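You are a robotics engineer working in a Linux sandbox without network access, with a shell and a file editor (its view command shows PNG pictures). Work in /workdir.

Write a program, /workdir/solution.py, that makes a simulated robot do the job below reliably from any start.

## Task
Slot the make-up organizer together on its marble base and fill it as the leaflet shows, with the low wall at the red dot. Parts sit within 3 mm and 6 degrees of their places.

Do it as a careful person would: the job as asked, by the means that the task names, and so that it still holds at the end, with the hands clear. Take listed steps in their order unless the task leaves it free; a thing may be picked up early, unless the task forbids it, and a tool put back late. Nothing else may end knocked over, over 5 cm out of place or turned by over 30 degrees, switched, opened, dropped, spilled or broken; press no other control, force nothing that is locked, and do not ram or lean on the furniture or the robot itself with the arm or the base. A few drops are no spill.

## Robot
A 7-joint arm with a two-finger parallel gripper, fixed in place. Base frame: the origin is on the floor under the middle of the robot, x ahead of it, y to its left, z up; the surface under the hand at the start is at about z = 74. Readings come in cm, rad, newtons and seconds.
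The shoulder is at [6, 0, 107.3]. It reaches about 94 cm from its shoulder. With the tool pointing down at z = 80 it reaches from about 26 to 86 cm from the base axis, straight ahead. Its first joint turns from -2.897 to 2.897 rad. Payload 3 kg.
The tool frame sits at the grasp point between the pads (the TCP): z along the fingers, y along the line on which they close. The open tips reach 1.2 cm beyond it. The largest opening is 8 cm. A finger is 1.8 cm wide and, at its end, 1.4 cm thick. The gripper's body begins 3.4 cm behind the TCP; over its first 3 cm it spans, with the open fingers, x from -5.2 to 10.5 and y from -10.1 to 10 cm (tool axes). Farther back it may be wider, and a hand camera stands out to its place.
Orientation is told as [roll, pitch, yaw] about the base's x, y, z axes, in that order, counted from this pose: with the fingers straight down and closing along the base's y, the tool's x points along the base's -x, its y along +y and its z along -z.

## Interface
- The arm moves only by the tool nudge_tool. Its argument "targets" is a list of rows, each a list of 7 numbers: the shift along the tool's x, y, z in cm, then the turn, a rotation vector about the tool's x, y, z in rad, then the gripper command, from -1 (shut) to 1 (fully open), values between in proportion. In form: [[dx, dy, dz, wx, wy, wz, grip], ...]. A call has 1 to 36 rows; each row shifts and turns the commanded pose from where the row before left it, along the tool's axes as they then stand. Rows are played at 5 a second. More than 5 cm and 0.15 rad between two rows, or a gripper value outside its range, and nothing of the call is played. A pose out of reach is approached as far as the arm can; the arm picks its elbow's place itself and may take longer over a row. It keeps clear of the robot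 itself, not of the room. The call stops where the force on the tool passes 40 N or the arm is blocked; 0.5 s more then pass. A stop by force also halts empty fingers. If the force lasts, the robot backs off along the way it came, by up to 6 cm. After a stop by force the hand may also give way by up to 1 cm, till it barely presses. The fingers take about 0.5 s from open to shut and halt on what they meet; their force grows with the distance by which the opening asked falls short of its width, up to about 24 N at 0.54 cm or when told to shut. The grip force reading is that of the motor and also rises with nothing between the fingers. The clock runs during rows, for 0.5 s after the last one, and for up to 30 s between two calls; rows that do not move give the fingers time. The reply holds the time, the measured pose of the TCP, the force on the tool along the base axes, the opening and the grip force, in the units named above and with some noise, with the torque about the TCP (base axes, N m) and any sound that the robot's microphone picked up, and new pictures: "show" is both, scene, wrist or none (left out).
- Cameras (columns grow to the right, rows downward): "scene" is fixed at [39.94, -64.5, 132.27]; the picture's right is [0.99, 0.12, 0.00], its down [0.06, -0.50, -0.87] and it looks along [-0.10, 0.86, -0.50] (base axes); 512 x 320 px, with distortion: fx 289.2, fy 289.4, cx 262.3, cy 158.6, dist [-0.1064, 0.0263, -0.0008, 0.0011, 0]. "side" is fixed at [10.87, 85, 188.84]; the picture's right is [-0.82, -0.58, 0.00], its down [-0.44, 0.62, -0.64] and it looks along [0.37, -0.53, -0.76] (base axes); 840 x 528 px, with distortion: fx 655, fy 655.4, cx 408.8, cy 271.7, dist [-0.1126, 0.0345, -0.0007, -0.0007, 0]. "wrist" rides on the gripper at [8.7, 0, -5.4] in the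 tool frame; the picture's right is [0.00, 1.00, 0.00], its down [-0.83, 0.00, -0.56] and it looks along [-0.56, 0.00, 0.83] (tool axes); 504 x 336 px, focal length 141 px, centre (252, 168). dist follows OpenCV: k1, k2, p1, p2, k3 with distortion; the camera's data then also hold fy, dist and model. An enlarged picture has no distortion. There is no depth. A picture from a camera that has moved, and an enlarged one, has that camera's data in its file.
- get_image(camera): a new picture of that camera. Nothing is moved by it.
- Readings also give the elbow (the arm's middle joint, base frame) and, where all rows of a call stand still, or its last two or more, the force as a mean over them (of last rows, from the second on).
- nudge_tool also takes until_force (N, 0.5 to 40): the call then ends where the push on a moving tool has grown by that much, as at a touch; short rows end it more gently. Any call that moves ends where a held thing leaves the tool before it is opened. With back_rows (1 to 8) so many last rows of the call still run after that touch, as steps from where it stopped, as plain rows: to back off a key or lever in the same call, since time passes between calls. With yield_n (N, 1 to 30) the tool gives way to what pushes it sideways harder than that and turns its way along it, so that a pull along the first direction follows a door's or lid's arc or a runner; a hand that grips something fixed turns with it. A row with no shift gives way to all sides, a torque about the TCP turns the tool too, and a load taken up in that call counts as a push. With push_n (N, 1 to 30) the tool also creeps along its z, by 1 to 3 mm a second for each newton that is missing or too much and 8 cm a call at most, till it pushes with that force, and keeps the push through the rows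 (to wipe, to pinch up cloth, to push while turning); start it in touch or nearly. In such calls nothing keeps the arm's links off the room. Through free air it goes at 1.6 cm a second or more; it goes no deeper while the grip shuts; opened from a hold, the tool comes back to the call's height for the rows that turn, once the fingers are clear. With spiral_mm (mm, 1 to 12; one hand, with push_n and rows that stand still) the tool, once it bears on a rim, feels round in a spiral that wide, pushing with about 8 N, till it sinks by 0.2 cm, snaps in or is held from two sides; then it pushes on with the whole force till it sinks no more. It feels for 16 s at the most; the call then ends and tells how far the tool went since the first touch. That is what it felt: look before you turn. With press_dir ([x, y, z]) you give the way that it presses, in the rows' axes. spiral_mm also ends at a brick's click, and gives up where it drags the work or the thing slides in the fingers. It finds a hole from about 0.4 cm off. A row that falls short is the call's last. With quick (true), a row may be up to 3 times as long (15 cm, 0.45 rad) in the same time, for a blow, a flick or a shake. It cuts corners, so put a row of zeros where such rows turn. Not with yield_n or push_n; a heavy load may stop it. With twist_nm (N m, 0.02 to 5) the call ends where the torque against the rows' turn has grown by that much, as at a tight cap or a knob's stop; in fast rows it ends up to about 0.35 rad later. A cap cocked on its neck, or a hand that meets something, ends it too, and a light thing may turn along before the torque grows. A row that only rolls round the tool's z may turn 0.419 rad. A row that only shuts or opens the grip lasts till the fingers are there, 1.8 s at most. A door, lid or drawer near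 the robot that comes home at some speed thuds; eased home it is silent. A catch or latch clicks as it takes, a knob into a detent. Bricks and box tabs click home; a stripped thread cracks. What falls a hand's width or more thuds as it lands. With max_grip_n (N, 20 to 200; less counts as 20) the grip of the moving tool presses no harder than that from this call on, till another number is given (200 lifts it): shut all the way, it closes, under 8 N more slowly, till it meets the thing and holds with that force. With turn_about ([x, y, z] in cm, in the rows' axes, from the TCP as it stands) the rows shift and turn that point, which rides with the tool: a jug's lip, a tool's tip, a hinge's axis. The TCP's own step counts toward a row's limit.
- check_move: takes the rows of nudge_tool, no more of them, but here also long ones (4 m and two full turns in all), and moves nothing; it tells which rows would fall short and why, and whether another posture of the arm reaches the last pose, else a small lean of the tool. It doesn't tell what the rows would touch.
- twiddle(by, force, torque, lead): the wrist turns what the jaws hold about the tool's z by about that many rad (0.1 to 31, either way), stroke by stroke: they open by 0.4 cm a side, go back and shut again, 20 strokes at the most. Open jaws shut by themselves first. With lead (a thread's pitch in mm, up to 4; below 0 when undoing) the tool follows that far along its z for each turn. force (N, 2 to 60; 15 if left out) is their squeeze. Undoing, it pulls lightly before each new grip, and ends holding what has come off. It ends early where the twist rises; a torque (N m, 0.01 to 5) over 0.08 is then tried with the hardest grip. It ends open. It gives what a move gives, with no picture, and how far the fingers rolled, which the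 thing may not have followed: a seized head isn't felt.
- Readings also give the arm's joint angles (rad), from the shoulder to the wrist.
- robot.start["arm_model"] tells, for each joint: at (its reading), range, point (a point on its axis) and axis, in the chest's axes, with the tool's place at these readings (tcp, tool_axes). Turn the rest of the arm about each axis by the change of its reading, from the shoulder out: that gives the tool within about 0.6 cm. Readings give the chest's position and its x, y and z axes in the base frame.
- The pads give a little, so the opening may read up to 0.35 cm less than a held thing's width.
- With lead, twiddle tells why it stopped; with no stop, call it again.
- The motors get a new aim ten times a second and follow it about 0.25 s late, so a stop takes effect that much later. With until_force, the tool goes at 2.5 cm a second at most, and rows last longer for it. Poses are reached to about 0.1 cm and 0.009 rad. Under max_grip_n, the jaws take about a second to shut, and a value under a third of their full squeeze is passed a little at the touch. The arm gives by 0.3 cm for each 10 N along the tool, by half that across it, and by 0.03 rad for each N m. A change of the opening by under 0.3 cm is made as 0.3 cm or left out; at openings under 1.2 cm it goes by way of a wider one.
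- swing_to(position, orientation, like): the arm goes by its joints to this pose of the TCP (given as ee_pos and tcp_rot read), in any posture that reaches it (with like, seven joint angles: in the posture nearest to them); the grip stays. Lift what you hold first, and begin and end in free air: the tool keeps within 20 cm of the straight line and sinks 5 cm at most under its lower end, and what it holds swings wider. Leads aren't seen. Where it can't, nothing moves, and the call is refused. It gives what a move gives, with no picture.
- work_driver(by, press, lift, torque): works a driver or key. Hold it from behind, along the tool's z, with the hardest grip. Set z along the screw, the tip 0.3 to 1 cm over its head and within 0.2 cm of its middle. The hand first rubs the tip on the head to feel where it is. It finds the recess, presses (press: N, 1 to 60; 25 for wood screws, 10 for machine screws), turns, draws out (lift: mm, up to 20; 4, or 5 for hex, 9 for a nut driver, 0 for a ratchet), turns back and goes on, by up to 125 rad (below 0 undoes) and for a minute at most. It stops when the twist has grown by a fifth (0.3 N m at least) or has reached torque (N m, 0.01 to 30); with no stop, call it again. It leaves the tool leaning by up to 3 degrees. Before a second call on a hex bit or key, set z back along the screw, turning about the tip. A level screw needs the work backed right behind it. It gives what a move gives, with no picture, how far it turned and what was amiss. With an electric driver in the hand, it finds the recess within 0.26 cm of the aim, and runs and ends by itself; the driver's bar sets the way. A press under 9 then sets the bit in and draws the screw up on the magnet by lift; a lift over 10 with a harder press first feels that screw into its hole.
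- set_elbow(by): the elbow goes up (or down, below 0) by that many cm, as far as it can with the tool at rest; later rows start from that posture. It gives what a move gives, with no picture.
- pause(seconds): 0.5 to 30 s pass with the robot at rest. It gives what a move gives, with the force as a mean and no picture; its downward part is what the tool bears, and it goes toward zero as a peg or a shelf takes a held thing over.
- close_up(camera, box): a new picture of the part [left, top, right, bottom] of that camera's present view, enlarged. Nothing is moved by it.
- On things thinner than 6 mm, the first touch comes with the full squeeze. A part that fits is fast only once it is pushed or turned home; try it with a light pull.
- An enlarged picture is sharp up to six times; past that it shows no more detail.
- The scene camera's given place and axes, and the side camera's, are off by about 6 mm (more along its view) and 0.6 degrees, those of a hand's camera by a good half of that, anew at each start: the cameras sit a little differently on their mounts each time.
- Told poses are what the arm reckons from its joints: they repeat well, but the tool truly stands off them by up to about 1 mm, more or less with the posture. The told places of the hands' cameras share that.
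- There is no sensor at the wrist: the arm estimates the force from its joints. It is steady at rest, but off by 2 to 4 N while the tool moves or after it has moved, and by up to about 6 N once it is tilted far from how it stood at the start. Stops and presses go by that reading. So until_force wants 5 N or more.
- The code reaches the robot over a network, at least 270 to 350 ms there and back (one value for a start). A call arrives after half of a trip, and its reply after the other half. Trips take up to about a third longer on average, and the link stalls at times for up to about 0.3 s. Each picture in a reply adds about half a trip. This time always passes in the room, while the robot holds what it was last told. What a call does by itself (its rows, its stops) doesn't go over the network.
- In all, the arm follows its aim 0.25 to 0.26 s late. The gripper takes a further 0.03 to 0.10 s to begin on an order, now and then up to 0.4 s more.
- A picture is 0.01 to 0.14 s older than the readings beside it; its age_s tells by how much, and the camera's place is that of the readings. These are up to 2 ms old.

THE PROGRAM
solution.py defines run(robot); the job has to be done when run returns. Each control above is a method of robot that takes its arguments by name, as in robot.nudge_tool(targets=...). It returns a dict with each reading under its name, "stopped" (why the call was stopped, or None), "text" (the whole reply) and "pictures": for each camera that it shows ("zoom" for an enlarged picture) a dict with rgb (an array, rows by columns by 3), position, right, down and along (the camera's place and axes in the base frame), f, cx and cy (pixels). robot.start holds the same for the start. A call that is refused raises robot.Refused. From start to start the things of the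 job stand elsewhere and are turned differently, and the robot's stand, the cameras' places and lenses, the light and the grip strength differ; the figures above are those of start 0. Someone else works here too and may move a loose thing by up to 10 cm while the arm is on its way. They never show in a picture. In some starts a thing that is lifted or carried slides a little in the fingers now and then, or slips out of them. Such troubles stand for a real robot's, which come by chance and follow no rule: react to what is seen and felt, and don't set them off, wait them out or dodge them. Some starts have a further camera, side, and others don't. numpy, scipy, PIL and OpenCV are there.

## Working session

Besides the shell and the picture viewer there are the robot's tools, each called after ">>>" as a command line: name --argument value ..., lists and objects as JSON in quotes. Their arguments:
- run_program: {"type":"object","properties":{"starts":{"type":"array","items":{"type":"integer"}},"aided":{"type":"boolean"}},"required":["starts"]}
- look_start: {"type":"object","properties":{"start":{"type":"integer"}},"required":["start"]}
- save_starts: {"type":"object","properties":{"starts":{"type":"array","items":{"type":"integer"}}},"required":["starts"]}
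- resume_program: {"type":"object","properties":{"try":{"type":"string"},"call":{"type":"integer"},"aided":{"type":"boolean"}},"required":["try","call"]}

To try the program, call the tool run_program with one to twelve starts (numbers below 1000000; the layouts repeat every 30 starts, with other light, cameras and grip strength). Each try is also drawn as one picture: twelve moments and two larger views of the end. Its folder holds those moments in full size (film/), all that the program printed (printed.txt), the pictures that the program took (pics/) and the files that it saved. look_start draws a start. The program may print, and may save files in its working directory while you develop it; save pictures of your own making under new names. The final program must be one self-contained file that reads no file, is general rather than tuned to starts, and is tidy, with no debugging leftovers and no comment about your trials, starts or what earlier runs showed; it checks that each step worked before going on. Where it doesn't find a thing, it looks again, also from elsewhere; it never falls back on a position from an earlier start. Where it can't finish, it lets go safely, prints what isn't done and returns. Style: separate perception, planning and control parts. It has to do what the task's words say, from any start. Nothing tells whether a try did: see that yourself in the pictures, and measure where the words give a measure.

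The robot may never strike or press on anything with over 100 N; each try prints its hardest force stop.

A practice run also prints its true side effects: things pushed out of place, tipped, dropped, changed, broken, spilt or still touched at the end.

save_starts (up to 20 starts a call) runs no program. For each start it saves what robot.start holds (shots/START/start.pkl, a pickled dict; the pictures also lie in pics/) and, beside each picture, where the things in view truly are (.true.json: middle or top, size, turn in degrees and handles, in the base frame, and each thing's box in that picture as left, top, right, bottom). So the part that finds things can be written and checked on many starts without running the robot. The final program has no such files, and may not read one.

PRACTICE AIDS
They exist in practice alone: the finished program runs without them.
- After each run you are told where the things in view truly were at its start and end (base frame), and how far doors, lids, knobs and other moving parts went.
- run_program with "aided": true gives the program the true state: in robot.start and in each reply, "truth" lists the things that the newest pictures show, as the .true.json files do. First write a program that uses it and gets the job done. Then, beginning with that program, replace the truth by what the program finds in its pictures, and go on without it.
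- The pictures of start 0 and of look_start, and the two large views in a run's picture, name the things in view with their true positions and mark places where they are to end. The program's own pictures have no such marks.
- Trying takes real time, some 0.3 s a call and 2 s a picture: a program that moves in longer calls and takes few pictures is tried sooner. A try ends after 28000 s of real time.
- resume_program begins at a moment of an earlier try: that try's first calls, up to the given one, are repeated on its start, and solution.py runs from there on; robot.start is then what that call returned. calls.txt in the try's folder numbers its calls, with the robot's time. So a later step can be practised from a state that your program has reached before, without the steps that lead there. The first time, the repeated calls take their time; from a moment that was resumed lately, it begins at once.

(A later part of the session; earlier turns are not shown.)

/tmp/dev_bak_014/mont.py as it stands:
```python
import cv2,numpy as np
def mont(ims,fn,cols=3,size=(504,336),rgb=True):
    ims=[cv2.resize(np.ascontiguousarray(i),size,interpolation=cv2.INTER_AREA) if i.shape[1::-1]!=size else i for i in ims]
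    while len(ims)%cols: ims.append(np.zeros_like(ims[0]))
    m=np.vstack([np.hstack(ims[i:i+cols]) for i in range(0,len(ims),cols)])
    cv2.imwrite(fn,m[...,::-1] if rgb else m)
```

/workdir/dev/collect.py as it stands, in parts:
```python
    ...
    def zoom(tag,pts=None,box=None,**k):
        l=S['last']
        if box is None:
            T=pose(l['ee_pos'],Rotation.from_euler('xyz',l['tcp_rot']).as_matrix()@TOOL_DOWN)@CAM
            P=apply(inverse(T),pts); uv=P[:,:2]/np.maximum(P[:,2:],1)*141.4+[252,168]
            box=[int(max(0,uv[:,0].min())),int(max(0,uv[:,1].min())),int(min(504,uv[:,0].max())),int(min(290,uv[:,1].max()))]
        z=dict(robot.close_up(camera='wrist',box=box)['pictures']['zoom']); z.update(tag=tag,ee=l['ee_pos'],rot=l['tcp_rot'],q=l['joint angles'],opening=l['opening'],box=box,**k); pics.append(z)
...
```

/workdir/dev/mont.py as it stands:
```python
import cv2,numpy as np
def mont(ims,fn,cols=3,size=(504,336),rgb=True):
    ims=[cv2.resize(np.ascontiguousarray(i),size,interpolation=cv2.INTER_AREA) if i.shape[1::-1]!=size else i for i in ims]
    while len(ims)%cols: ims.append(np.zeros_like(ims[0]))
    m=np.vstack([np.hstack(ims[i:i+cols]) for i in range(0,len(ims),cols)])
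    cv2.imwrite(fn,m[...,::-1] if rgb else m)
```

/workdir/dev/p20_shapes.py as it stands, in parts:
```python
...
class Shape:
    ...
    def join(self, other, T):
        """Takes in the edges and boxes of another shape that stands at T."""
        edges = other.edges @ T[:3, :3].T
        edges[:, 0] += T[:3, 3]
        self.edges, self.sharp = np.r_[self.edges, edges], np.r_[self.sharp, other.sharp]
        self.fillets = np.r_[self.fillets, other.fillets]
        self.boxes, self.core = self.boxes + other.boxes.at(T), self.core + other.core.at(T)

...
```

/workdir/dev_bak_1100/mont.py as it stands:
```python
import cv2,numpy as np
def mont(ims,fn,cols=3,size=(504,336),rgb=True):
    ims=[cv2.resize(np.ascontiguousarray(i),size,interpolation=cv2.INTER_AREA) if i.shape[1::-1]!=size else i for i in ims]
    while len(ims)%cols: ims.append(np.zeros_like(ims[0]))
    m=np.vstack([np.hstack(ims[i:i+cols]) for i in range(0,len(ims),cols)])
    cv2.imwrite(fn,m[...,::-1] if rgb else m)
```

>>> run_program --starts '[301,305,307,308,309,310,311,313,315,319,321,323]'

```text
start 301: the program ran to its end; ended at 1553 s after 931 calls; force stops 0; side effects: none; picture: runs/025_start301/film.png
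truly, at the start (base frame, cm): low white wall middle [68.9, 27.0, 77.0], turned -90.0 degrees; medium white wall middle [73.1, 27.0, 77.7], turned -90.0 degrees; tall white wall middle [77.3, 27.0, 78.4], turned -90.0 degrees; sloped pink wall middle [64.7, 27.0, 78.2], turned -90.0 degrees; sloped pink wall middle [60.5, 27.0, 78.2], turned -90.0 degrees; sloped pink wall middle [56.3, 27.0, 78.2], turned -90.0 degrees; sloped pink wall middle [52.1, 27.0, 78.2], turned -90.0 degrees; dark brush holder middle [45.2, 12.4, 77.7], turned -139.0 degrees; dark brush holder middle [89.3, -26.9, 77.7], turned -123.0 degrees; square foundation bottle middle [34.9, -11.5, 79.6], turned -52.0 degrees; pale lipstick holder middle [46.8, -37.4, 77.1], turned -115.0 degrees; pale lipstick holder middle [67.2, -26.6, 77.5], turned 108.0 degrees; pale lipstick holder middle [69.3, -43.4, 76.7], turned -5.0 degrees; square red lipstick middle [75.6, -13.4, 78.5], turned -10.0 degrees; square orange lipstick middle [59.5, -47.3, 77.7], turned -59.0 degrees; square purple lipstick middle [76.0, -5.3, 78.5], turned -103.0 degrees
truly, at the end (base frame, cm): low white wall middle [58.3, 1.0, 77.7], turned 90.0 degrees; medium white wall middle [63.8, 1.0, 78.4], turned 90.0 degrees; tall white wall middle [69.3, 1.0, 79.1], turned 90.0 degrees; sloped pink wall middle [63.8, 9.2, 79.7], turned 0.0 degrees; sloped pink wall middle [63.8, 3.8, 79.7], turned 0.0 degrees; sloped pink wall middle [63.7, -1.7, 79.7], turned 0.0 degrees; sloped pink wall middle [63.8, -7.2, 79.7], turned 0.0 degrees; dark brush holder middle [66.5, 6.5, 80.3], turned 0.0 degrees; dark brush holder middle [66.6, -4.5, 80.3], turned -90.0 degrees; square foundation bottle middle [66.4, 1.0, 82.2], turned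 90.0 degrees; pale lipstick holder middle [61.0, 6.5, 79.3], turned 90.0 degrees; pale lipstick holder middle [61.1, -4.4, 79.3], turned 0.0 degrees; pale lipstick holder middle [61.0, 1.0, 79.3], turned 180.0 degrees; square red lipstick middle [61.1, 6.5, 82.7], turned 180.0 degrees; square orange lipstick middle [61.0, 1.0, 82.7], turned 90.0 degrees; square purple lipstick middle [61.1, -4.5, 82.7], turned 90.0 degrees
Trying again: the pale holder slipped out of the fingers.
The organizer is assembled and filled.

start 305: the program ran to its end; ended at 1237 s after 762 calls; force stops 0; side effects: none; picture: runs/025_start305/film.png
truly, at the start (base frame, cm): low white wall middle [68.9, 47.0, 77.0], turned -90.0 degrees; medium white wall middle [73.1, 47.0, 77.7], turned -90.0 degrees; tall white wall middle [77.3, 47.0, 78.4], turned -90.0 degrees; sloped pink wall middle [64.7, 47.0, 78.2], turned -90.0 degrees; sloped pink wall middle [60.5, 47.0, 78.2], turned -90.0 degrees; sloped pink wall middle [56.3, 47.0, 78.2], turned -90.0 degrees; sloped pink wall middle [52.1, 47.0, 78.2], turned -90.0 degrees; dark brush holder middle [39.7, 1.9, 77.7], turned -126.0 degrees; dark brush holder middle [75.8, -21.2, 78.1], turned 128.0 degrees; square foundation bottle middle [50.7, -27.6, 76.4], turned 11.0 degrees; pale lipstick holder middle [63.0, -5.9, 77.5], turned -102.0 degrees; pale lipstick holder middle [59.0, -24.5, 76.7], turned 47.0 degrees; pale lipstick holder middle [88.0, -7.0, 76.7], turned 31.0 degrees; square red lipstick middle [72.3, -10.1, 78.5], turned 139.0 degrees; square orange lipstick middle [75.5, 7.6, 78.5], turned -50.0 degrees; square purple lipstick middle [49.8, 22.7, 78.5], turned -113.0 degrees
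truly, at the end (base frame, cm): low white wall middle [58.2, 21.0, 77.7], turned -90.0 degrees; medium white wall middle [63.7, 21.0, 78.4], turned -90.0 degrees; tall white wall middle [69.3, 21.0, 79.1], turned -90.0 degrees; sloped pink wall middle [63.8, 29.3, 79.7], turned 0.0 degrees; sloped pink wall middle [63.7, 23.7, 79.7], turned 0.0 degrees; sloped pink wall middle [63.7, 18.3, 79.7], turned 0.0 degrees; sloped pink wall middle [63.7, 12.7, 79.7], turned 0.0 degrees; dark brush holder middle [66.5, 26.5, 80.3], turned -91.0 degrees; dark brush holder middle [66.6, 15.5, 80.3], turned 180.0 degrees; square foundation bottle middle [66.6, 21.0, 82.2], turned 179.0 degrees; pale lipstick holder middle [61.1, 26.5, 79.3], turned 90.0 degrees; pale lipstick holder middle [60.9, 15.5, 79.3], turned -180.0 degrees; pale lipstick holder middle [61.0, 21.1, 79.3], turned -1.0 degrees; square red lipstick middle [61.1, 26.6, 82.7], turned 90.0 degrees; square orange lipstick middle [61.1, 21.1, 82.7], turned -1.0 degrees; square purple lipstick middle [61.0, 15.5, 82.7], turned -90.0 degrees
The organizer is assembled and filled.

start 307: the program ran to its end; ended at 1258 s after 747 calls; force stops 0; side effects: none; picture: runs/025_start307/film.png
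truly, at the start (base frame, cm): low white wall middle [68.9, 37.0, 77.0], turned -90.0 degrees; medium white wall middle [73.1, 37.0, 77.7], turned -90.0 degrees; tall white wall middle [77.3, 37.0, 78.4], turned -90.0 degrees; sloped pink wall middle [64.7, 37.0, 78.2], turned -90.0 degrees; sloped pink wall middle [60.5, 37.0, 78.2], turned -90.0 degrees; sloped pink wall middle [56.3, 37.0, 78.2], turned -90.0 degrees; sloped pink wall middle [52.1, 37.0, 78.2], turned -90.0 degrees; dark brush holder middle [88.6, -17.3, 77.7], turned -169.0 degrees; dark brush holder middle [88.9, -27.0, 77.7], turned 12.0 degrees; square foundation bottle middle [62.8, -22.3, 80.4], turned 76.0 degrees; pale lipstick holder middle [41.6, -4.1, 76.7], turned -118.0 degrees; pale lipstick holder middle [54.2, -11.3, 77.5], turned -104.0 degrees; pale lipstick holder middle [56.6, -30.2, 77.1], turned 105.0 degrees; square red lipstick middle [62.8, -3.5, 78.5], turned -169.0 degrees; square orange lipstick middle [34.4, -25.1, 77.7], turned -32.0 degrees; square purple lipstick middle [67.3, -33.0, 77.7], turned -36.0 degrees
truly, at the end (base frame, cm): low white wall middle [58.2, 11.0, 77.7], turned -90.0 degrees; medium white wall middle [63.7, 11.0, 78.4], turned -90.0 degrees; tall white wall middle [69.2, 11.0, 79.1], turned -90.0 degrees; sloped pink wall middle [63.6, 19.3, 79.7], turned 0.0 degrees; sloped pink wall middle [63.6, 13.7, 79.7], turned 0.0 degrees; sloped pink wall middle [63.6, 8.2, 79.7], turned 0.0 degrees; sloped pink wall middle [63.7, 2.7, 79.7], turned 0.0 degrees; dark brush holder middle [66.4, 16.4, 80.3], turned 180.0 degrees; dark brush holder middle [66.4, 5.5, 80.3], turned 0.0 degrees; square foundation bottle middle [66.4, 11.0, 82.2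], turned -90.0 degrees; pale lipstick holder middle [60.9, 16.5, 79.3], turned 91.0 degrees; pale lipstick holder middle [60.9, 5.5, 79.3], turned 90.0 degrees; pale lipstick holder middle [61.0, 11.1, 79.3], turned 0.0 degrees; square red lipstick middle [60.8, 16.5, 82.7], turned 91.0 degrees; square orange lipstick middle [60.9, 11.1, 82.7], turned 180.0 degrees; square purple lipstick middle [60.9, 5.5, 82.7], turned -180.0 degrees
The organizer is assembled and filled.

start 308: the program ran to its end; ended at 1239 s after 745 calls; force stops 0; side effects: none; picture: runs/025_start308/film.png
truly, at the start (base frame, cm): low white wall middle [68.9, 32.0, 77.0], turned -90.0 degrees; medium white wall middle [73.1, 32.0, 77.7], turned -90.0 degrees; tall white wall middle [77.3, 32.0, 78.4], turned -90.0 degrees; sloped pink wall middle [64.7, 32.0, 78.2], turned -90.0 degrees; sloped pink wall middle [60.5, 32.0, 78.2], turned -90.0 degrees; sloped pink wall middle [56.3, 32.0, 78.2], turned -90.0 degrees; sloped pink wall middle [52.1, 32.0, 78.2], turned -90.0 degrees; dark brush holder middle [76.9, -8.3, 78.5], turned 103.0 degrees; dark brush holder middle [69.6, -31.0, 78.5], turned 152.0 degrees; square foundation bottle middle [58.8, -40.4, 79.6], turned -57.0 degrees; pale lipstick holder middle [50.4, -24.5, 77.5], turned 40.0 degrees; pale lipstick holder middle [45.0, -3.3, 76.7], turned -34.0 degrees; pale lipstick holder middle [70.4, -20.2, 77.5], turned 80.0 degrees; square red lipstick middle [65.2, -18.4, 78.5], turned 1.0 degrees; square orange lipstick middle [44.6, 16.2, 77.7], turned -107.0 degrees; square purple lipstick middle [63.4, -24.8, 78.5], turned -100.0 degrees
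truly, at the end (base frame, cm): low white wall middle [58.2, 6.1, 77.7], turned -90.0 degrees; medium white wall middle [63.7, 6.1, 78.4], turned -90.0 degrees; tall white wall middle [69.2, 6.0, 79.1], turned -90.0 degrees; sloped pink wall middle [63.8, 14.4, 79.7], turned 0.0 degrees; sloped pink wall middle [63.7, 8.8, 79.7], turned 0.0 degrees; sloped pink wall middle [63.7, 3.3, 79.7], turned 0.0 degrees; sloped pink wall middle [63.7, -2.3, 79.7], turned 0.0 degrees; dark brush holder middle [66.6, 0.4, 80.3], turned -90.0 degrees; dark brush holder middle [66.6, 11.6, 80.3], turned 90.0 degrees; square foundation bottle middle [66.4, 6.2, 82.2], turned 90.0 degrees; pale lipstick holder middle [61.0, 0.6, 79.3], turned -90.0 degrees; pale lipstick holder middle [60.9, 11.6, 79.3], turned 180.0 degrees; pale lipstick holder middle [60.9, 6.0, 79.3], turned -90.0 degrees; square red lipstick middle [60.9, 11.6, 82.7], turned 180.0 degrees; square orange lipstick middle [60.9, 6.0, 82.7], turned -90.0 degrees; square purple lipstick middle [61.1, 0.6, 82.7], turned 90.0 degrees
The organizer is assembled and filled.

start 309: the program ran to its end; ended at 1506 s after 897 calls; force stops 0; side effects: none; picture: runs/025_start309/film.png
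truly, at the start (base frame, cm): low white wall middle [73.9, 42.0, 77.0], turned -90.0 degrees; medium white wall middle [78.1, 42.0, 77.7], turned -90.0 degrees; tall white wall middle [82.3, 42.0, 78.4], turned -90.0 degrees; sloped pink wall middle [69.7, 42.0, 78.2], turned -90.0 degrees; sloped pink wall middle [65.5, 42.0, 78.2], turned -90.0 degrees; sloped pink wall middle [61.3, 42.0, 78.2], turned -90.0 degrees; sloped pink wall middle [57.1, 42.0, 78.2], turned -90.0 degrees; dark brush holder middle [73.6, -30.4, 77.7], turned 155.0 degrees; dark brush holder middle [37.3, -0.2, 77.7], turned 107.0 degrees; square foundation bottle middle [45.1, -17.2, 76.4], turned -103.0 degrees; pale lipstick holder middle [91.7, -13.8, 76.7], turned -130.0 degrees; pale lipstick holder middle [54.3, 0.5, 77.5], turned -152.0 degrees; pale lipstick holder middle [75.3, -19.7, 77.5], turned -172.0 degrees; square red lipstick middle [56.8, 14.5, 78.5], turned -85.0 degrees; square orange lipstick middle [51.4, 24.9, 77.7], turned 102.0 degrees; square purple lipstick middle [47.1, 8.9, 77.7], turned 127.0 degrees
truly, at the end (base frame, cm): low white wall middle [63.2, 16.0, 77.7], turned 90.0 degrees; medium white wall middle [68.8, 16.0, 78.4], turned -90.0 degrees; tall white wall middle [74.2, 16.1, 79.1], turned -90.0 degrees; sloped pink wall middle [68.8, 24.3, 79.7], turned 0.0 degrees; sloped pink wall middle [68.8, 18.8, 79.7], turned 0.0 degrees; sloped pink wall middle [68.8, 13.3, 79.7], turned 0.0 degrees; sloped pink wall middle [68.8, 7.8, 79.7], turned 0.0 degrees; dark brush holder middle [71.4, 10.6, 80.3], turned 180.0 degrees; dark brush holder middle [71.5, 21.6, 80.3], turned 90.0 degrees; square foundation bottle middle [71.5, 15.9, 82.2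], turned 180.0 degrees; pale lipstick holder middle [66.0, 16.1, 79.3], turned 0.0 degrees; pale lipstick holder middle [66.0, 21.6, 79.3], turned 0.0 degrees; pale lipstick holder middle [66.1, 10.6, 79.3], turned -180.0 degrees; square red lipstick middle [66.0, 21.7, 82.7], turned -180.0 degrees; square orange lipstick middle [66.1, 16.1, 82.7], turned -180.0 degrees; square purple lipstick middle [66.1, 10.6, 82.7], turned 90.0 degrees
The organizer is assembled and filled.

start 310: the program ran to its end; ended at 1559 s after 960 calls; force stops 0; side effects: none; picture: runs/025_start310/film.png
truly, at the start (base frame, cm): low white wall middle [73.9, 32.0, 77.0], turned -90.0 degrees; medium white wall middle [78.1, 32.0, 77.7], turned -90.0 degrees; tall white wall middle [82.3, 32.0, 78.4], turned -90.0 degrees; sloped pink wall middle [69.7, 32.0, 78.2], turned -90.0 degrees; sloped pink wall middle [65.5, 32.0, 78.2], turned -90.0 degrees; sloped pink wall middle [61.3, 32.0, 78.2], turned -90.0 degrees; sloped pink wall middle [57.1, 32.0, 78.2], turned -90.0 degrees; dark brush holder middle [46.7, -13.8, 77.7], turned 110.0 degrees; dark brush holder middle [81.5, -34.5, 78.3], turned 8.0 degrees; square foundation bottle middle [41.5, -1.8, 79.6], turned 115.0 degrees; pale lipstick holder middle [90.6, -27.2, 76.7], turned 5.0 degrees; pale lipstick holder middle [67.6, -28.7, 77.5], turned -127.0 degrees; pale lipstick holder middle [80.4, -10.3, 77.5], turned -81.0 degrees; square red lipstick middle [54.9, -2.9, 78.5], turned -4.0 degrees; square orange lipstick middle [57.6, -32.8, 78.5], turned -139.0 degrees; square purple lipstick middle [72.5, -17.9, 78.5], turned 117.0 degrees
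truly, at the end (base frame, cm): low white wall middle [63.2, 6.0, 77.7], turned -90.0 degrees; medium white wall middle [68.7, 6.0, 78.4], turned -90.0 degrees; tall white wall middle [74.2, 6.0, 79.1], turned -90.0 degrees; sloped pink wall middle [68.8, 14.3, 79.7], turned 0.0 degrees; sloped pink wall middle [68.8, 8.8, 79.7], turned 0.0 degrees; sloped pink wall middle [68.8, 3.3, 79.7], turned 0.0 degrees; sloped pink wall middle [68.8, -2.3, 79.7], turned 0.0 degrees; dark brush holder middle [71.6, 11.5, 80.3], turned -90.0 degrees; dark brush holder middle [71.4, 0.3, 80.3], turned 0.0 degrees; square foundation bottle middle [71.4, 6.2, 82.2], turned -180.0 degrees; pale lipstick holder middle [65.9, 5.9, 79.3], turned 1.0 degrees; pale lipstick holder middle [66.0, 11.6, 79.3], turned -180.0 degrees; pale lipstick holder middle [65.9, 0.6, 79.3], turned 0.0 degrees; square red lipstick middle [66.1, 11.6, 82.7], turned -90.0 degrees; square orange lipstick middle [65.8, 6.0, 82.7], turned -89.0 degrees; square purple lipstick middle [65.9, 0.7, 82.7], turned 0.0 degrees
Trying again: the dark holder isn't as it was.
Trying again: the dark holder slipped out of the fingers.
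Trying again: the bottle slipped out of the fingers.
Trying again: the orange lipstick slipped out of the fingers.
The organizer is assembled and filled.

start 311: the program ran to its end; ended at 1470 s after 884 calls; force stops 0; side effects: none; picture: runs/025_start311/film.png
truly, at the start (base frame, cm): low white wall middle [68.9, 32.0, 77.0], turned -90.0 degrees; medium white wall middle [73.1, 32.0, 77.7], turned -90.0 degrees; tall white wall middle [77.3, 32.0, 78.4], turned -90.0 degrees; sloped pink wall middle [64.7, 32.0, 78.2], turned -90.0 degrees; sloped pink wall middle [60.5, 32.0, 78.2], turned -90.0 degrees; sloped pink wall middle [56.3, 32.0, 78.2], turned -90.0 degrees; sloped pink wall middle [52.1, 32.0, 78.2], turned -90.0 degrees; dark brush holder middle [76.4, -34.5, 78.3], turned 35.0 degrees; dark brush holder middle [49.9, -4.1, 78.5], turned 70.0 degrees; square foundation bottle middle [73.0, -12.0, 80.4], turned -137.0 degrees; pale lipstick holder middle [50.0, -19.5, 77.5], turned 10.0 degrees; pale lipstick holder middle [37.2, -24.8, 76.7], turned 122.0 degrees; pale lipstick holder middle [66.9, -24.0, 77.5], turned -70.0 degrees; square red lipstick middle [88.1, -25.2, 77.7], turned 146.0 degrees; square orange lipstick middle [60.6, -17.8, 78.5], turned 89.0 degrees; square purple lipstick middle [49.4, 7.8, 78.5], turned 85.0 degrees
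truly, at the end (base frame, cm): low white wall middle [58.2, 6.1, 77.7], turned 90.0 degrees; medium white wall middle [63.7, 6.0, 78.4], turned -90.0 degrees; tall white wall middle [69.3, 6.1, 79.1], turned -90.0 degrees; sloped pink wall middle [63.7, 14.3, 79.7], turned 0.0 degrees; sloped pink wall middle [63.8, 8.8, 79.7], turned 0.0 degrees; sloped pink wall middle [63.8, 3.3, 79.7], turned 0.0 degrees; sloped pink wall middle [63.8, -2.2, 79.7], turned 0.0 degrees; dark brush holder middle [66.6, 0.6, 80.3], turned 90.0 degrees; dark brush holder middle [66.6, 11.5, 80.3], turned -90.0 degrees; square foundation bottle middle [66.5, 6.1, 82.2], turned 0.0 degrees; pale lipstick holder middle [61.1, 0.6, 79.3], turned -180.0 degrees; pale lipstick holder middle [61.0, 11.6, 79.3], turned 0.0 degrees; pale lipstick holder middle [61.0, 6.1, 79.3], turned 90.0 degrees; square red lipstick middle [60.9, 11.6, 82.7], turned 90.0 degrees; square orange lipstick middle [61.0, 6.2, 82.7], turned 0.0 degrees; square purple lipstick middle [61.1, 0.6, 82.7], turned -91.0 degrees
Trying again: the dark holder slipped out of the fingers.
The organizer is assembled and filled.

start 313: the program ran to its end; ended at 1287 s after 782 calls; force stops 0; side effects: none; picture: runs/025_start313/film.png
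truly, at the start (base frame, cm): low white wall middle [68.9, 32.0, 77.0], turned -90.0 degrees; medium white wall middle [73.1, 32.0, 77.7], turned -90.0 degrees; tall white wall middle [77.3, 32.0, 78.4], turned -90.0 degrees; sloped pink wall middle [64.7, 32.0, 78.2], turned -90.0 degrees; sloped pink wall middle [60.5, 32.0, 78.2], turned -90.0 degrees; sloped pink wall middle [56.3, 32.0, 78.2], turned -90.0 degrees; sloped pink wall middle [52.1, 32.0, 78.2], turned -90.0 degrees; dark brush holder middle [68.5, -22.1, 78.5], turned 139.0 degrees; dark brush holder middle [88.5, -24.3, 77.7], turned -54.0 degrees; square foundation bottle middle [53.9, -40.4, 76.4], turned -63.0 degrees; pale lipstick holder middle [55.1, -14.5, 77.5], turned 82.0 degrees; pale lipstick holder middle [39.1, -10.2, 76.7], turned 135.0 degrees; pale lipstick holder middle [41.7, -18.1, 76.7], turned 71.0 degrees; square red lipstick middle [52.1, -21.9, 78.5], turned -16.0 degrees; square orange lipstick middle [76.1, -10.0, 78.5], turned -138.0 degrees; square purple lipstick middle [64.0, -38.5, 77.7], turned -61.0 degrees
truly, at the end (base frame, cm): low white wall middle [58.2, 6.0, 77.7], turned -90.0 degrees; medium white wall middle [63.7, 6.0, 78.4], turned -90.0 degrees; tall white wall middle [69.3, 6.0, 79.1], turned -90.0 degrees; sloped pink wall middle [63.8, 14.3, 79.7], turned 0.0 degrees; sloped pink wall middle [63.8, 8.7, 79.7], turned 0.0 degrees; sloped pink wall middle [63.8, 3.3, 79.7], turned 0.0 degrees; sloped pink wall middle [63.8, -2.2, 79.7], turned 0.0 degrees; dark brush holder middle [66.6, 11.5, 80.3], turned 180.0 degrees; dark brush holder middle [66.6, 0.5, 80.3], turned -90.0 degrees; square foundation bottle middle [66.6, 6.0, 82.2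], turned -90.0 degrees; pale lipstick holder middle [61.1, 6.0, 79.3], turned -180.0 degrees; pale lipstick holder middle [61.0, 11.6, 79.3], turned 0.0 degrees; pale lipstick holder middle [60.9, 0.5, 79.3], turned -90.0 degrees; square red lipstick middle [61.0, 11.6, 82.7], turned -90.0 degrees; square orange lipstick middle [61.1, 6.0, 82.7], turned -90.0 degrees; square purple lipstick middle [61.0, 0.5, 82.7], turned 0.0 degrees
The organizer is assembled and filled.

start 315: the program ran to its end; ended at 1591 s after 885 calls; force stops 0; side effects: none; picture: runs/025_start315/film.png
truly, at the start (base frame, cm): low white wall middle [68.9, 42.0, 77.0], turned -90.0 degrees; medium white wall middle [73.1, 42.0, 77.7], turned -90.0 degrees; tall white wall middle [77.3, 42.0, 78.4], turned -90.0 degrees; sloped pink wall middle [64.7, 42.0, 78.2], turned -90.0 degrees; sloped pink wall middle [60.5, 42.0, 78.2], turned -90.0 degrees; sloped pink wall middle [56.3, 42.0, 78.2], turned -90.0 degrees; sloped pink wall middle [52.1, 42.0, 78.2], turned -90.0 degrees; dark brush holder middle [78.9, -28.8, 77.7], turned -99.0 degrees; dark brush holder middle [41.8, -6.4, 77.7], turned 24.0 degrees; square foundation bottle middle [63.6, -9.9, 80.4], turned 89.0 degrees; pale lipstick holder middle [47.2, 9.4, 77.2], turned 28.0 degrees; pale lipstick holder middle [50.7, -14.6, 77.5], turned -158.0 degrees; pale lipstick holder middle [87.3, -13.2, 76.7], turned 81.0 degrees; square red lipstick middle [48.1, -28.3, 75.0], turned -174.0 degrees; square orange lipstick middle [72.0, -8.2, 78.5], turned 21.0 degrees; square purple lipstick middle [44.6, 19.9, 75.0], turned -102.0 degrees
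truly, at the end (base frame, cm): low white wall middle [58.1, 16.0, 77.7], turned -90.0 degrees; medium white wall middle [63.6, 16.0, 78.4], turned -90.0 degrees; tall white wall middle [69.1, 16.0, 79.1], turned -90.0 degrees; sloped pink wall middle [63.7, 24.2, 79.7], turned 0.0 degrees; sloped pink wall middle [63.6, 18.7, 79.7], turned 0.0 degrees; sloped pink wall middle [63.6, 13.2, 79.7], turned 1.0 degrees; sloped pink wall middle [63.6, 7.7, 79.7], turned 1.0 degrees; dark brush holder middle [66.3, 10.4, 80.3], turned 0.0 degrees; dark brush holder middle [66.3, 21.4, 80.3], turned 180.0 degrees; square foundation bottle middle [66.4, 16.0, 82.2], turned 179.0 degrees; pale lipstick holder middle [60.9, 21.4, 79.3], turned 180.0 degrees; pale lipstick holder middle [60.9, 10.4, 79.3], turned -1.0 degrees; pale lipstick holder middle [60.9, 15.9, 79.3], turned 90.0 degrees; square red lipstick middle [60.9, 21.5, 82.7], turned -90.0 degrees; square orange lipstick middle [60.9, 16.0, 82.7], turned -90.0 degrees; square purple lipstick middle [60.9, 10.4, 82.7], turned 179.0 degrees
Trying again: the teal brush slipped out of the fingers.
Trying again: the teal brush slipped out of the fingers.
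Trying again: the teal brush could not be gripped.
The organizer is assembled and filled.

start 319: the program ran to its end; ended at 1239 s after 775 calls; force stops 0; side effects: none; picture: runs/025_start319/film.png
truly, at the start (base frame, cm): low white wall middle [68.9, 37.0, 77.0], turned -90.0 degrees; medium white wall middle [73.1, 37.0, 77.7], turned -90.0 degrees; tall white wall middle [77.3, 37.0, 78.4], turned -90.0 degrees; sloped pink wall middle [64.7, 37.0, 78.2], turned -90.0 degrees; sloped pink wall middle [60.5, 37.0, 78.2], turned -90.0 degrees; sloped pink wall middle [56.3, 37.0, 78.2], turned -90.0 degrees; sloped pink wall middle [52.1, 37.0, 78.2], turned -90.0 degrees; dark brush holder middle [49.4, -22.4, 78.5], turned -135.0 degrees; dark brush holder middle [66.2, -31.2, 77.7], turned 53.0 degrees; square foundation bottle middle [56.5, -5.6, 80.4], turned -111.0 degrees; pale lipstick holder middle [60.3, -13.5, 77.5], turned 28.0 degrees; pale lipstick holder middle [50.4, 8.2, 77.5], turned 167.0 degrees; pale lipstick holder middle [82.3, -35.4, 76.7], turned 54.0 degrees; square red lipstick middle [79.8, -25.9, 78.5], turned 80.0 degrees; square orange lipstick middle [44.5, -8.6, 75.0], turned -88.0 degrees; square purple lipstick middle [43.2, -1.3, 75.0], turned -98.0 degrees
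truly, at the end (base frame, cm): low white wall middle [58.2, 11.1, 77.7], turned -90.0 degrees; medium white wall middle [63.7, 11.0, 78.4], turned -90.0 degrees; tall white wall middle [69.2, 11.0, 79.1], turned -90.0 degrees; sloped pink wall middle [63.7, 19.3, 79.7], turned 0.0 degrees; sloped pink wall middle [63.7, 13.8, 79.7], turned 0.0 degrees; sloped pink wall middle [63.7, 8.3, 79.7], turned 0.0 degrees; sloped pink wall middle [63.7, 2.7, 79.7], turned 0.0 degrees; dark brush holder middle [66.5, 16.5, 80.3], turned 90.0 degrees; dark brush holder middle [66.6, 5.4, 80.3], turned 90.0 degrees; square foundation bottle middle [66.5, 11.0, 82.2], turned -180.0 degrees; pale lipstick holder middle [60.8, 11.1, 79.3], turned -90.0 degrees; pale lipstick holder middle [61.0, 16.5, 79.3], turned 0.0 degrees; pale lipstick holder middle [60.8, 5.5, 79.3], turned 89.0 degrees; square red lipstick middle [61.0, 16.6, 82.7], turned -180.0 degrees; square orange lipstick middle [60.8, 11.1, 82.7], turned 90.0 degrees; square purple lipstick middle [60.8, 5.5, 82.7], turned 89.0 degrees
Trying again: the pale holder could not be gripped.
The organizer is assembled and filled.

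start 321: the program ran to its end; ended at 1355 s after 845 calls; force stops 0; side effects: none; picture: runs/025_start321/film.png
truly, at the start (base frame, cm): low white wall middle [68.9, 37.0, 77.0], turned -90.0 degrees; medium white wall middle [73.1, 37.0, 77.7], turned -90.0 degrees; tall white wall middle [77.3, 37.0, 78.4], turned -90.0 degrees; sloped pink wall middle [64.7, 37.0, 78.2], turned -90.0 degrees; sloped pink wall middle [60.5, 37.0, 78.2], turned -90.0 degrees; sloped pink wall middle [56.3, 37.0, 78.2], turned -90.0 degrees; sloped pink wall middle [52.1, 37.0, 78.2], turned -90.0 degrees; dark brush holder middle [76.7, 0.8, 78.5], turned -8.0 degrees; dark brush holder middle [86.7, -25.7, 77.7], turned -64.0 degrees; square foundation bottle middle [70.1, -13.5, 80.4], turned -157.0 degrees; pale lipstick holder middle [50.9, -29.5, 77.3], turned 149.0 degrees; pale lipstick holder middle [54.1, -13.7, 77.5], turned -75.0 degrees; pale lipstick holder middle [72.1, -32.7, 76.7], turned -64.0 degrees; square red lipstick middle [64.6, -33.9, 77.7], turned -6.0 degrees; square orange lipstick middle [78.7, -25.9, 78.5], turned -95.0 degrees; square purple lipstick middle [41.9, -6.0, 77.7], turned -43.0 degrees
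truly, at the end (base frame, cm): low white wall middle [58.3, 11.1, 77.7], turned -90.0 degrees; medium white wall middle [63.7, 11.1, 78.4], turned -90.0 degrees; tall white wall middle [69.3, 11.0, 79.1], turned -90.0 degrees; sloped pink wall middle [63.8, 19.3, 79.7], turned 0.0 degrees; sloped pink wall middle [63.8, 13.8, 79.7], turned 0.0 degrees; sloped pink wall middle [63.8, 8.3, 79.7], turned 0.0 degrees; sloped pink wall middle [63.8, 2.8, 79.7], turned 0.0 degrees; dark brush holder middle [66.6, 16.6, 80.3], turned 0.0 degrees; dark brush holder middle [66.4, 5.4, 80.3], turned 0.0 degrees; square foundation bottle middle [66.5, 11.1, 82.2], turned 180.0 degrees; pale lipstick holder middle [61.0, 5.6, 79.3], turned -90.0 degrees; pale lipstick holder middle [61.0, 16.6, 79.3], turned 90.0 degrees; pale lipstick holder middle [61.0, 11.2, 79.3], turned 90.0 degrees; square red lipstick middle [61.0, 16.6, 82.7], turned -91.0 degrees; square orange lipstick middle [61.0, 11.2, 82.7], turned 179.0 degrees; square purple lipstick middle [61.0, 5.7, 82.7], turned 180.0 degrees
Trying again: the dark holder seems to have been moved.
The organizer is assembled and filled.

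start 323: the program ran to its end; ended at 1507 s after 889 calls; force stops 0; side effects: none; picture: runs/025_start323/film.png
truly, at the start (base frame, cm): low white wall middle [68.9, 47.0, 77.0], turned -90.0 degrees; medium white wall middle [73.1, 47.0, 77.7], turned -90.0 degrees; tall white wall middle [77.3, 47.0, 78.4], turned -90.0 degrees; sloped pink wall middle [64.7, 47.0, 78.2], turned -90.0 degrees; sloped pink wall middle [60.5, 47.0, 78.2], turned -90.0 degrees; sloped pink wall middle [56.3, 47.0, 78.2], turned -90.0 degrees; sloped pink wall middle [52.1, 47.0, 78.2], turned -90.0 degrees; dark brush holder middle [76.4, 12.8, 78.5], turned -142.0 degrees; dark brush holder middle [47.1, -16.5, 78.2], turned -151.0 degrees; square foundation bottle middle [70.2, -4.3, 80.4], turned -76.0 degrees; pale lipstick holder middle [47.8, 26.9, 77.2], turned 88.0 degrees; pale lipstick holder middle [59.9, 3.1, 77.5], turned -108.0 degrees; pale lipstick holder middle [92.7, -6.7, 76.7], turned 105.0 degrees; square red lipstick middle [45.5, 14.7, 77.7], turned -51.0 degrees; square orange lipstick middle [45.2, 4.2, 77.7], turned 84.0 degrees; square purple lipstick middle [59.1, -22.8, 77.7], turned 117.0 degrees
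truly, at the end (base frame, cm): low white wall middle [58.2, 21.1, 77.7], turned -90.0 degrees; medium white wall middle [63.7, 21.0, 78.4], turned -90.0 degrees; tall white wall middle [69.2, 21.0, 79.1], turned -90.0 degrees; sloped pink wall middle [63.8, 29.3, 79.7], turned 0.0 degrees; sloped pink wall middle [63.8, 23.7, 79.7], turned 0.0 degrees; sloped pink wall middle [63.8, 18.3, 79.7], turned 0.0 degrees; sloped pink wall middle [63.7, 12.8, 79.7], turned 0.0 degrees; dark brush holder middle [66.5, 15.5, 80.3], turned 0.0 degrees; dark brush holder middle [66.6, 26.5, 80.3], turned 0.0 degrees; square foundation bottle middle [66.5, 21.0, 82.2], turned 90.0 degrees; pale lipstick holder middle [61.1, 26.6, 79.3], turned -90.0 degrees; pale lipstick holder middle [60.9, 15.5, 79.3], turned 89.0 degrees; pale lipstick holder middle [61.0, 21.1, 79.3], turned 89.0 degrees; square red lipstick middle [61.2, 26.6, 82.7], turned -180.0 degrees; square orange lipstick middle [61.1, 21.1, 82.7], turned 89.0 degrees; square purple lipstick middle [61.0, 15.5, 82.7], turned 89.0 degrees
Trying again: the pale holder could not be gripped.
The organizer is assembled and filled.
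```

```bash
cd /workdir; export OMP_NUM_THREADS=1 OPENBLAS_NUM_THREADS=1; python3 dev/ends.py 025; cmp solution.py runs/025_start301/solution.py && echo same; ls runs/025_start315/pics | wc -l; cat dev/ends.py
```

```text
same
370
# montage of the final inspection pictures of a run + numeric check of the end state is done by eye
import sys,glob,cv2,numpy as np
out=[]
for d in sorted(glob.glob('/workdir/runs/%s_start*'%sys.argv[1]),key=lambda d:int(d.split('start')[1])):
    f=sorted(glob.glob(d+'/pics/*.png'),key=lambda f:int(f.split('/')[-1].split('_')[0]))[-3]
    im=cv2.imread(f); im=cv2.resize(im,(480,int(480*im.shape[0]/im.shape[1])),interpolation=cv2.INTER_AREA)
    t=np.zeros((400,480,3),np.uint8); t[:min(400,len(im))]=im[:400]; cv2.putText(t,d.split('_')[-1],(5,20),0,.7,(0,255,255),2); out.append(t)
while len(out)%4: out.append(out[0]*0)
cv2.imwrite('/workdir/pics/a.png',np.vstack([np.hstack(out[i:i+4]) for i in range(0,len(out),4)]))
```

View /workdir/pics/a.png

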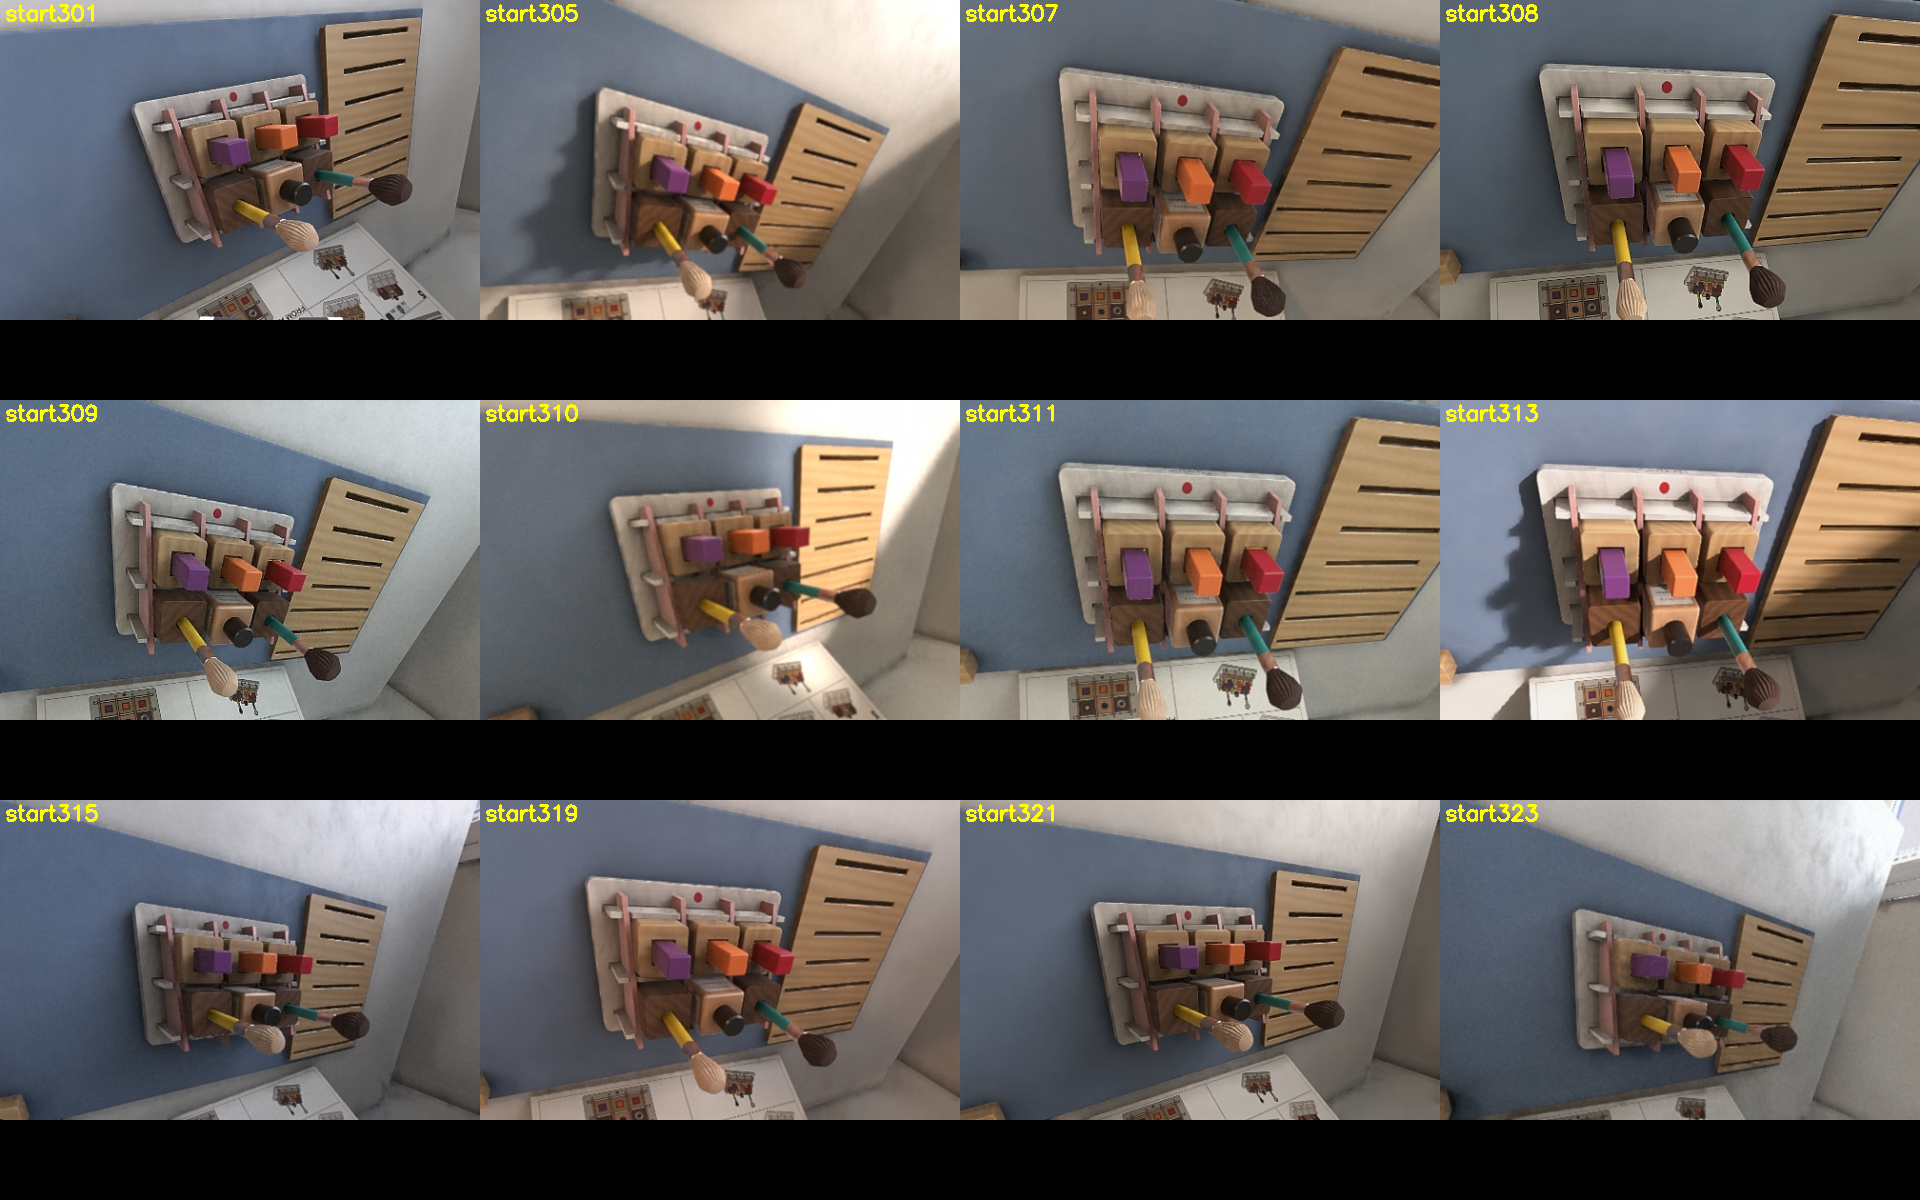

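```bash
cd /workdir; for s in 319 323 315; do echo == $s; grep -vE "^[0-9]+ [0-9.]+ s [a-z_]+$" runs/025_start$s/calls.txt | cut -c1-170 | head -14; done; ls runs/025_start319/pics | head -6
```

```text
== 319
== 323
== 315
000_scene.json
000_scene.png
000_side.json
000_side.png
000_wrist.json
000_wrist.png
```

```bash
cd /workdir; python3 - <<'E'
import re,glob
code={'swing_to':'S','pause':'p','close_up':'c','nudge_tool':'n'}
for s in (319,323):
    L=[l.split() for l in open(f'runs/025_start{s}/calls.txt')]
    seq=''.join(code.get(l[3],'?') for l in L)
    # a missed grip: two pictures, nudges, then three looks (S..pc) with no in-hand pictures between
    for m in re.finditer(r'pccn+p?n*(S+n?pc){3}',seq): print(s,m.start()+1,L[m.start()][1],m.group())
    F=sorted(glob.glob(f'runs/025_start{s}/pics/*.png')); print(len(F),F[5:8],seq.count('c'))
E
```

```text
319 477 768.0 pccnnnpnnSpcSpcSpc
151 ['runs/025_start319/pics/006_zoom.png', 'runs/025_start319/pics/010_zoom.png', 'runs/025_start319/pics/014_zoom.png'] 148
323 470 799.1 pccnnnnpnnSpcSpcSpc
175 ['runs/025_start323/pics/006_zoom.png', 'runs/025_start323/pics/010_zoom.png', 'runs/025_start323/pics/014_zoom.png'] 172
```

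```bash
cd /workdir; python3 - <<'E'
import glob,cv2,numpy as np,sys
sys.path.insert(0,'dev')
from mont import mont
ims=[]
for s,c in ((319,477),(323,470)):
    F=sorted(glob.glob(f'runs/025_start{s}/pics/*zoom.png'),key=lambda f:int(f.split('/')[-1].split('_')[0]))
    calls=[int(l.split()[0]) for l in open(f'runs/025_start{s}/calls.txt') if 'close_up' in l]
    print(len(F),len(calls),F[:3],calls[:3])
    k=[i for i,n in enumerate(calls) if n>=c][:5]
    for i in [k[0],k[1],k[2],k[4]]:
        im=cv2.imread(F[i]); im=cv2.resize(im,(480,320)); cv2.putText(im,f'{s} call {calls[i]}',(5,20),0,.6,(0,255,255),2); ims.append(im)
mont(ims,'/workdir/pics/a.png',cols=4,size=(420,280),rgb=False)
E
```

```text
148 148 ['runs/025_start319/pics/004_zoom.png', 'runs/025_start319/pics/005_zoom.png', 'runs/025_start319/pics/006_zoom.png'] [3, 4, 5]
172 172 ['runs/025_start323/pics/004_zoom.png', 'runs/025_start323/pics/005_zoom.png', 'runs/025_start323/pics/006_zoom.png'] [3, 4, 5]
```

View /workdir/pics/a.png

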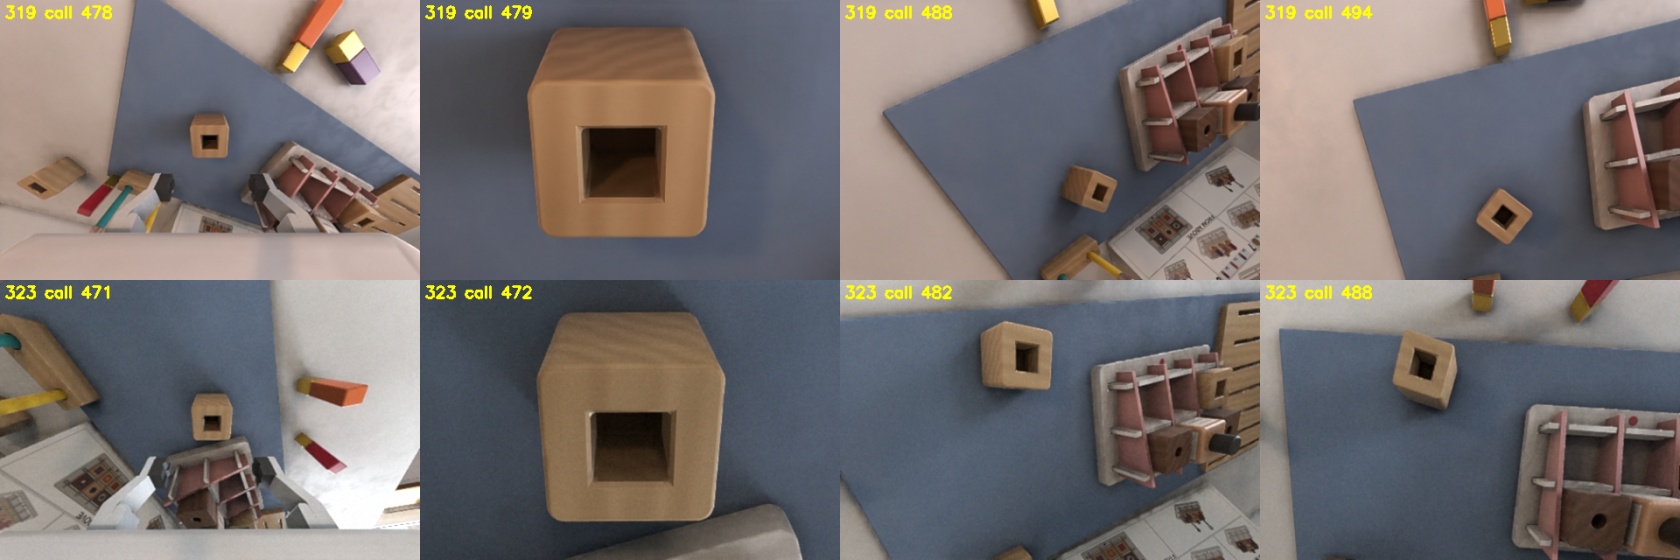

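```bash
cd /workdir; python3 - <<'E'
import glob,cv2,numpy as np,sys,re
sys.path.insert(0,'dev')
from mont import mont
s=315
code={'swing_to':'S','pause':'p','close_up':'c','nudge_tool':'n'}
L=[l.split() for l in open(f'runs/025_start{s}/calls.txt')]
seq=''.join(code.get(l[3],'?') for l in L)
print(seq[680:])
F=sorted(glob.glob(f'runs/025_start{s}/pics/*zoom.png'),key=lambda f:int(f.split('/')[-1].split('_')[0]))
calls=[int(l[0]) for l in L if l[3]=='close_up']
pre=[m.start()+3 for m in re.finditer(r'pccn',seq) if m.start()>690]
print(pre)
sel=[i for i,n in enumerate(calls) if n>715][:20]
ims=[]
for i in sel:
    im=cv2.resize(cv2.imread(F[i]),(378,252)); cv2.putText(im,f'{calls[i]}',(5,20),0,.6,(0,255,255),2); ims.append(im)
mont(ims,'/workdir/pics/a.png',cols=5,size=(340,227),rgb=False)
E
```

```text
cSpcSpcnSSpccnnnnpnnSSpcSpcSpcSpcSpcSpcnSSpccnnnpnnSpcSpcSpcnSpccnnpnSSSppccccccnnnpnpnpnpnpnpnpnpnnpcSpcSpcSpcnSpccnnpnSSSppcccnnnpnpnpnpnpnnnpcnSSSpccnnnpnSSppcccnnnpnpnpnpnpnpnnnpcSpcSpcSpcSpcSpcSpcn
[725, 745, 796, 832]
```

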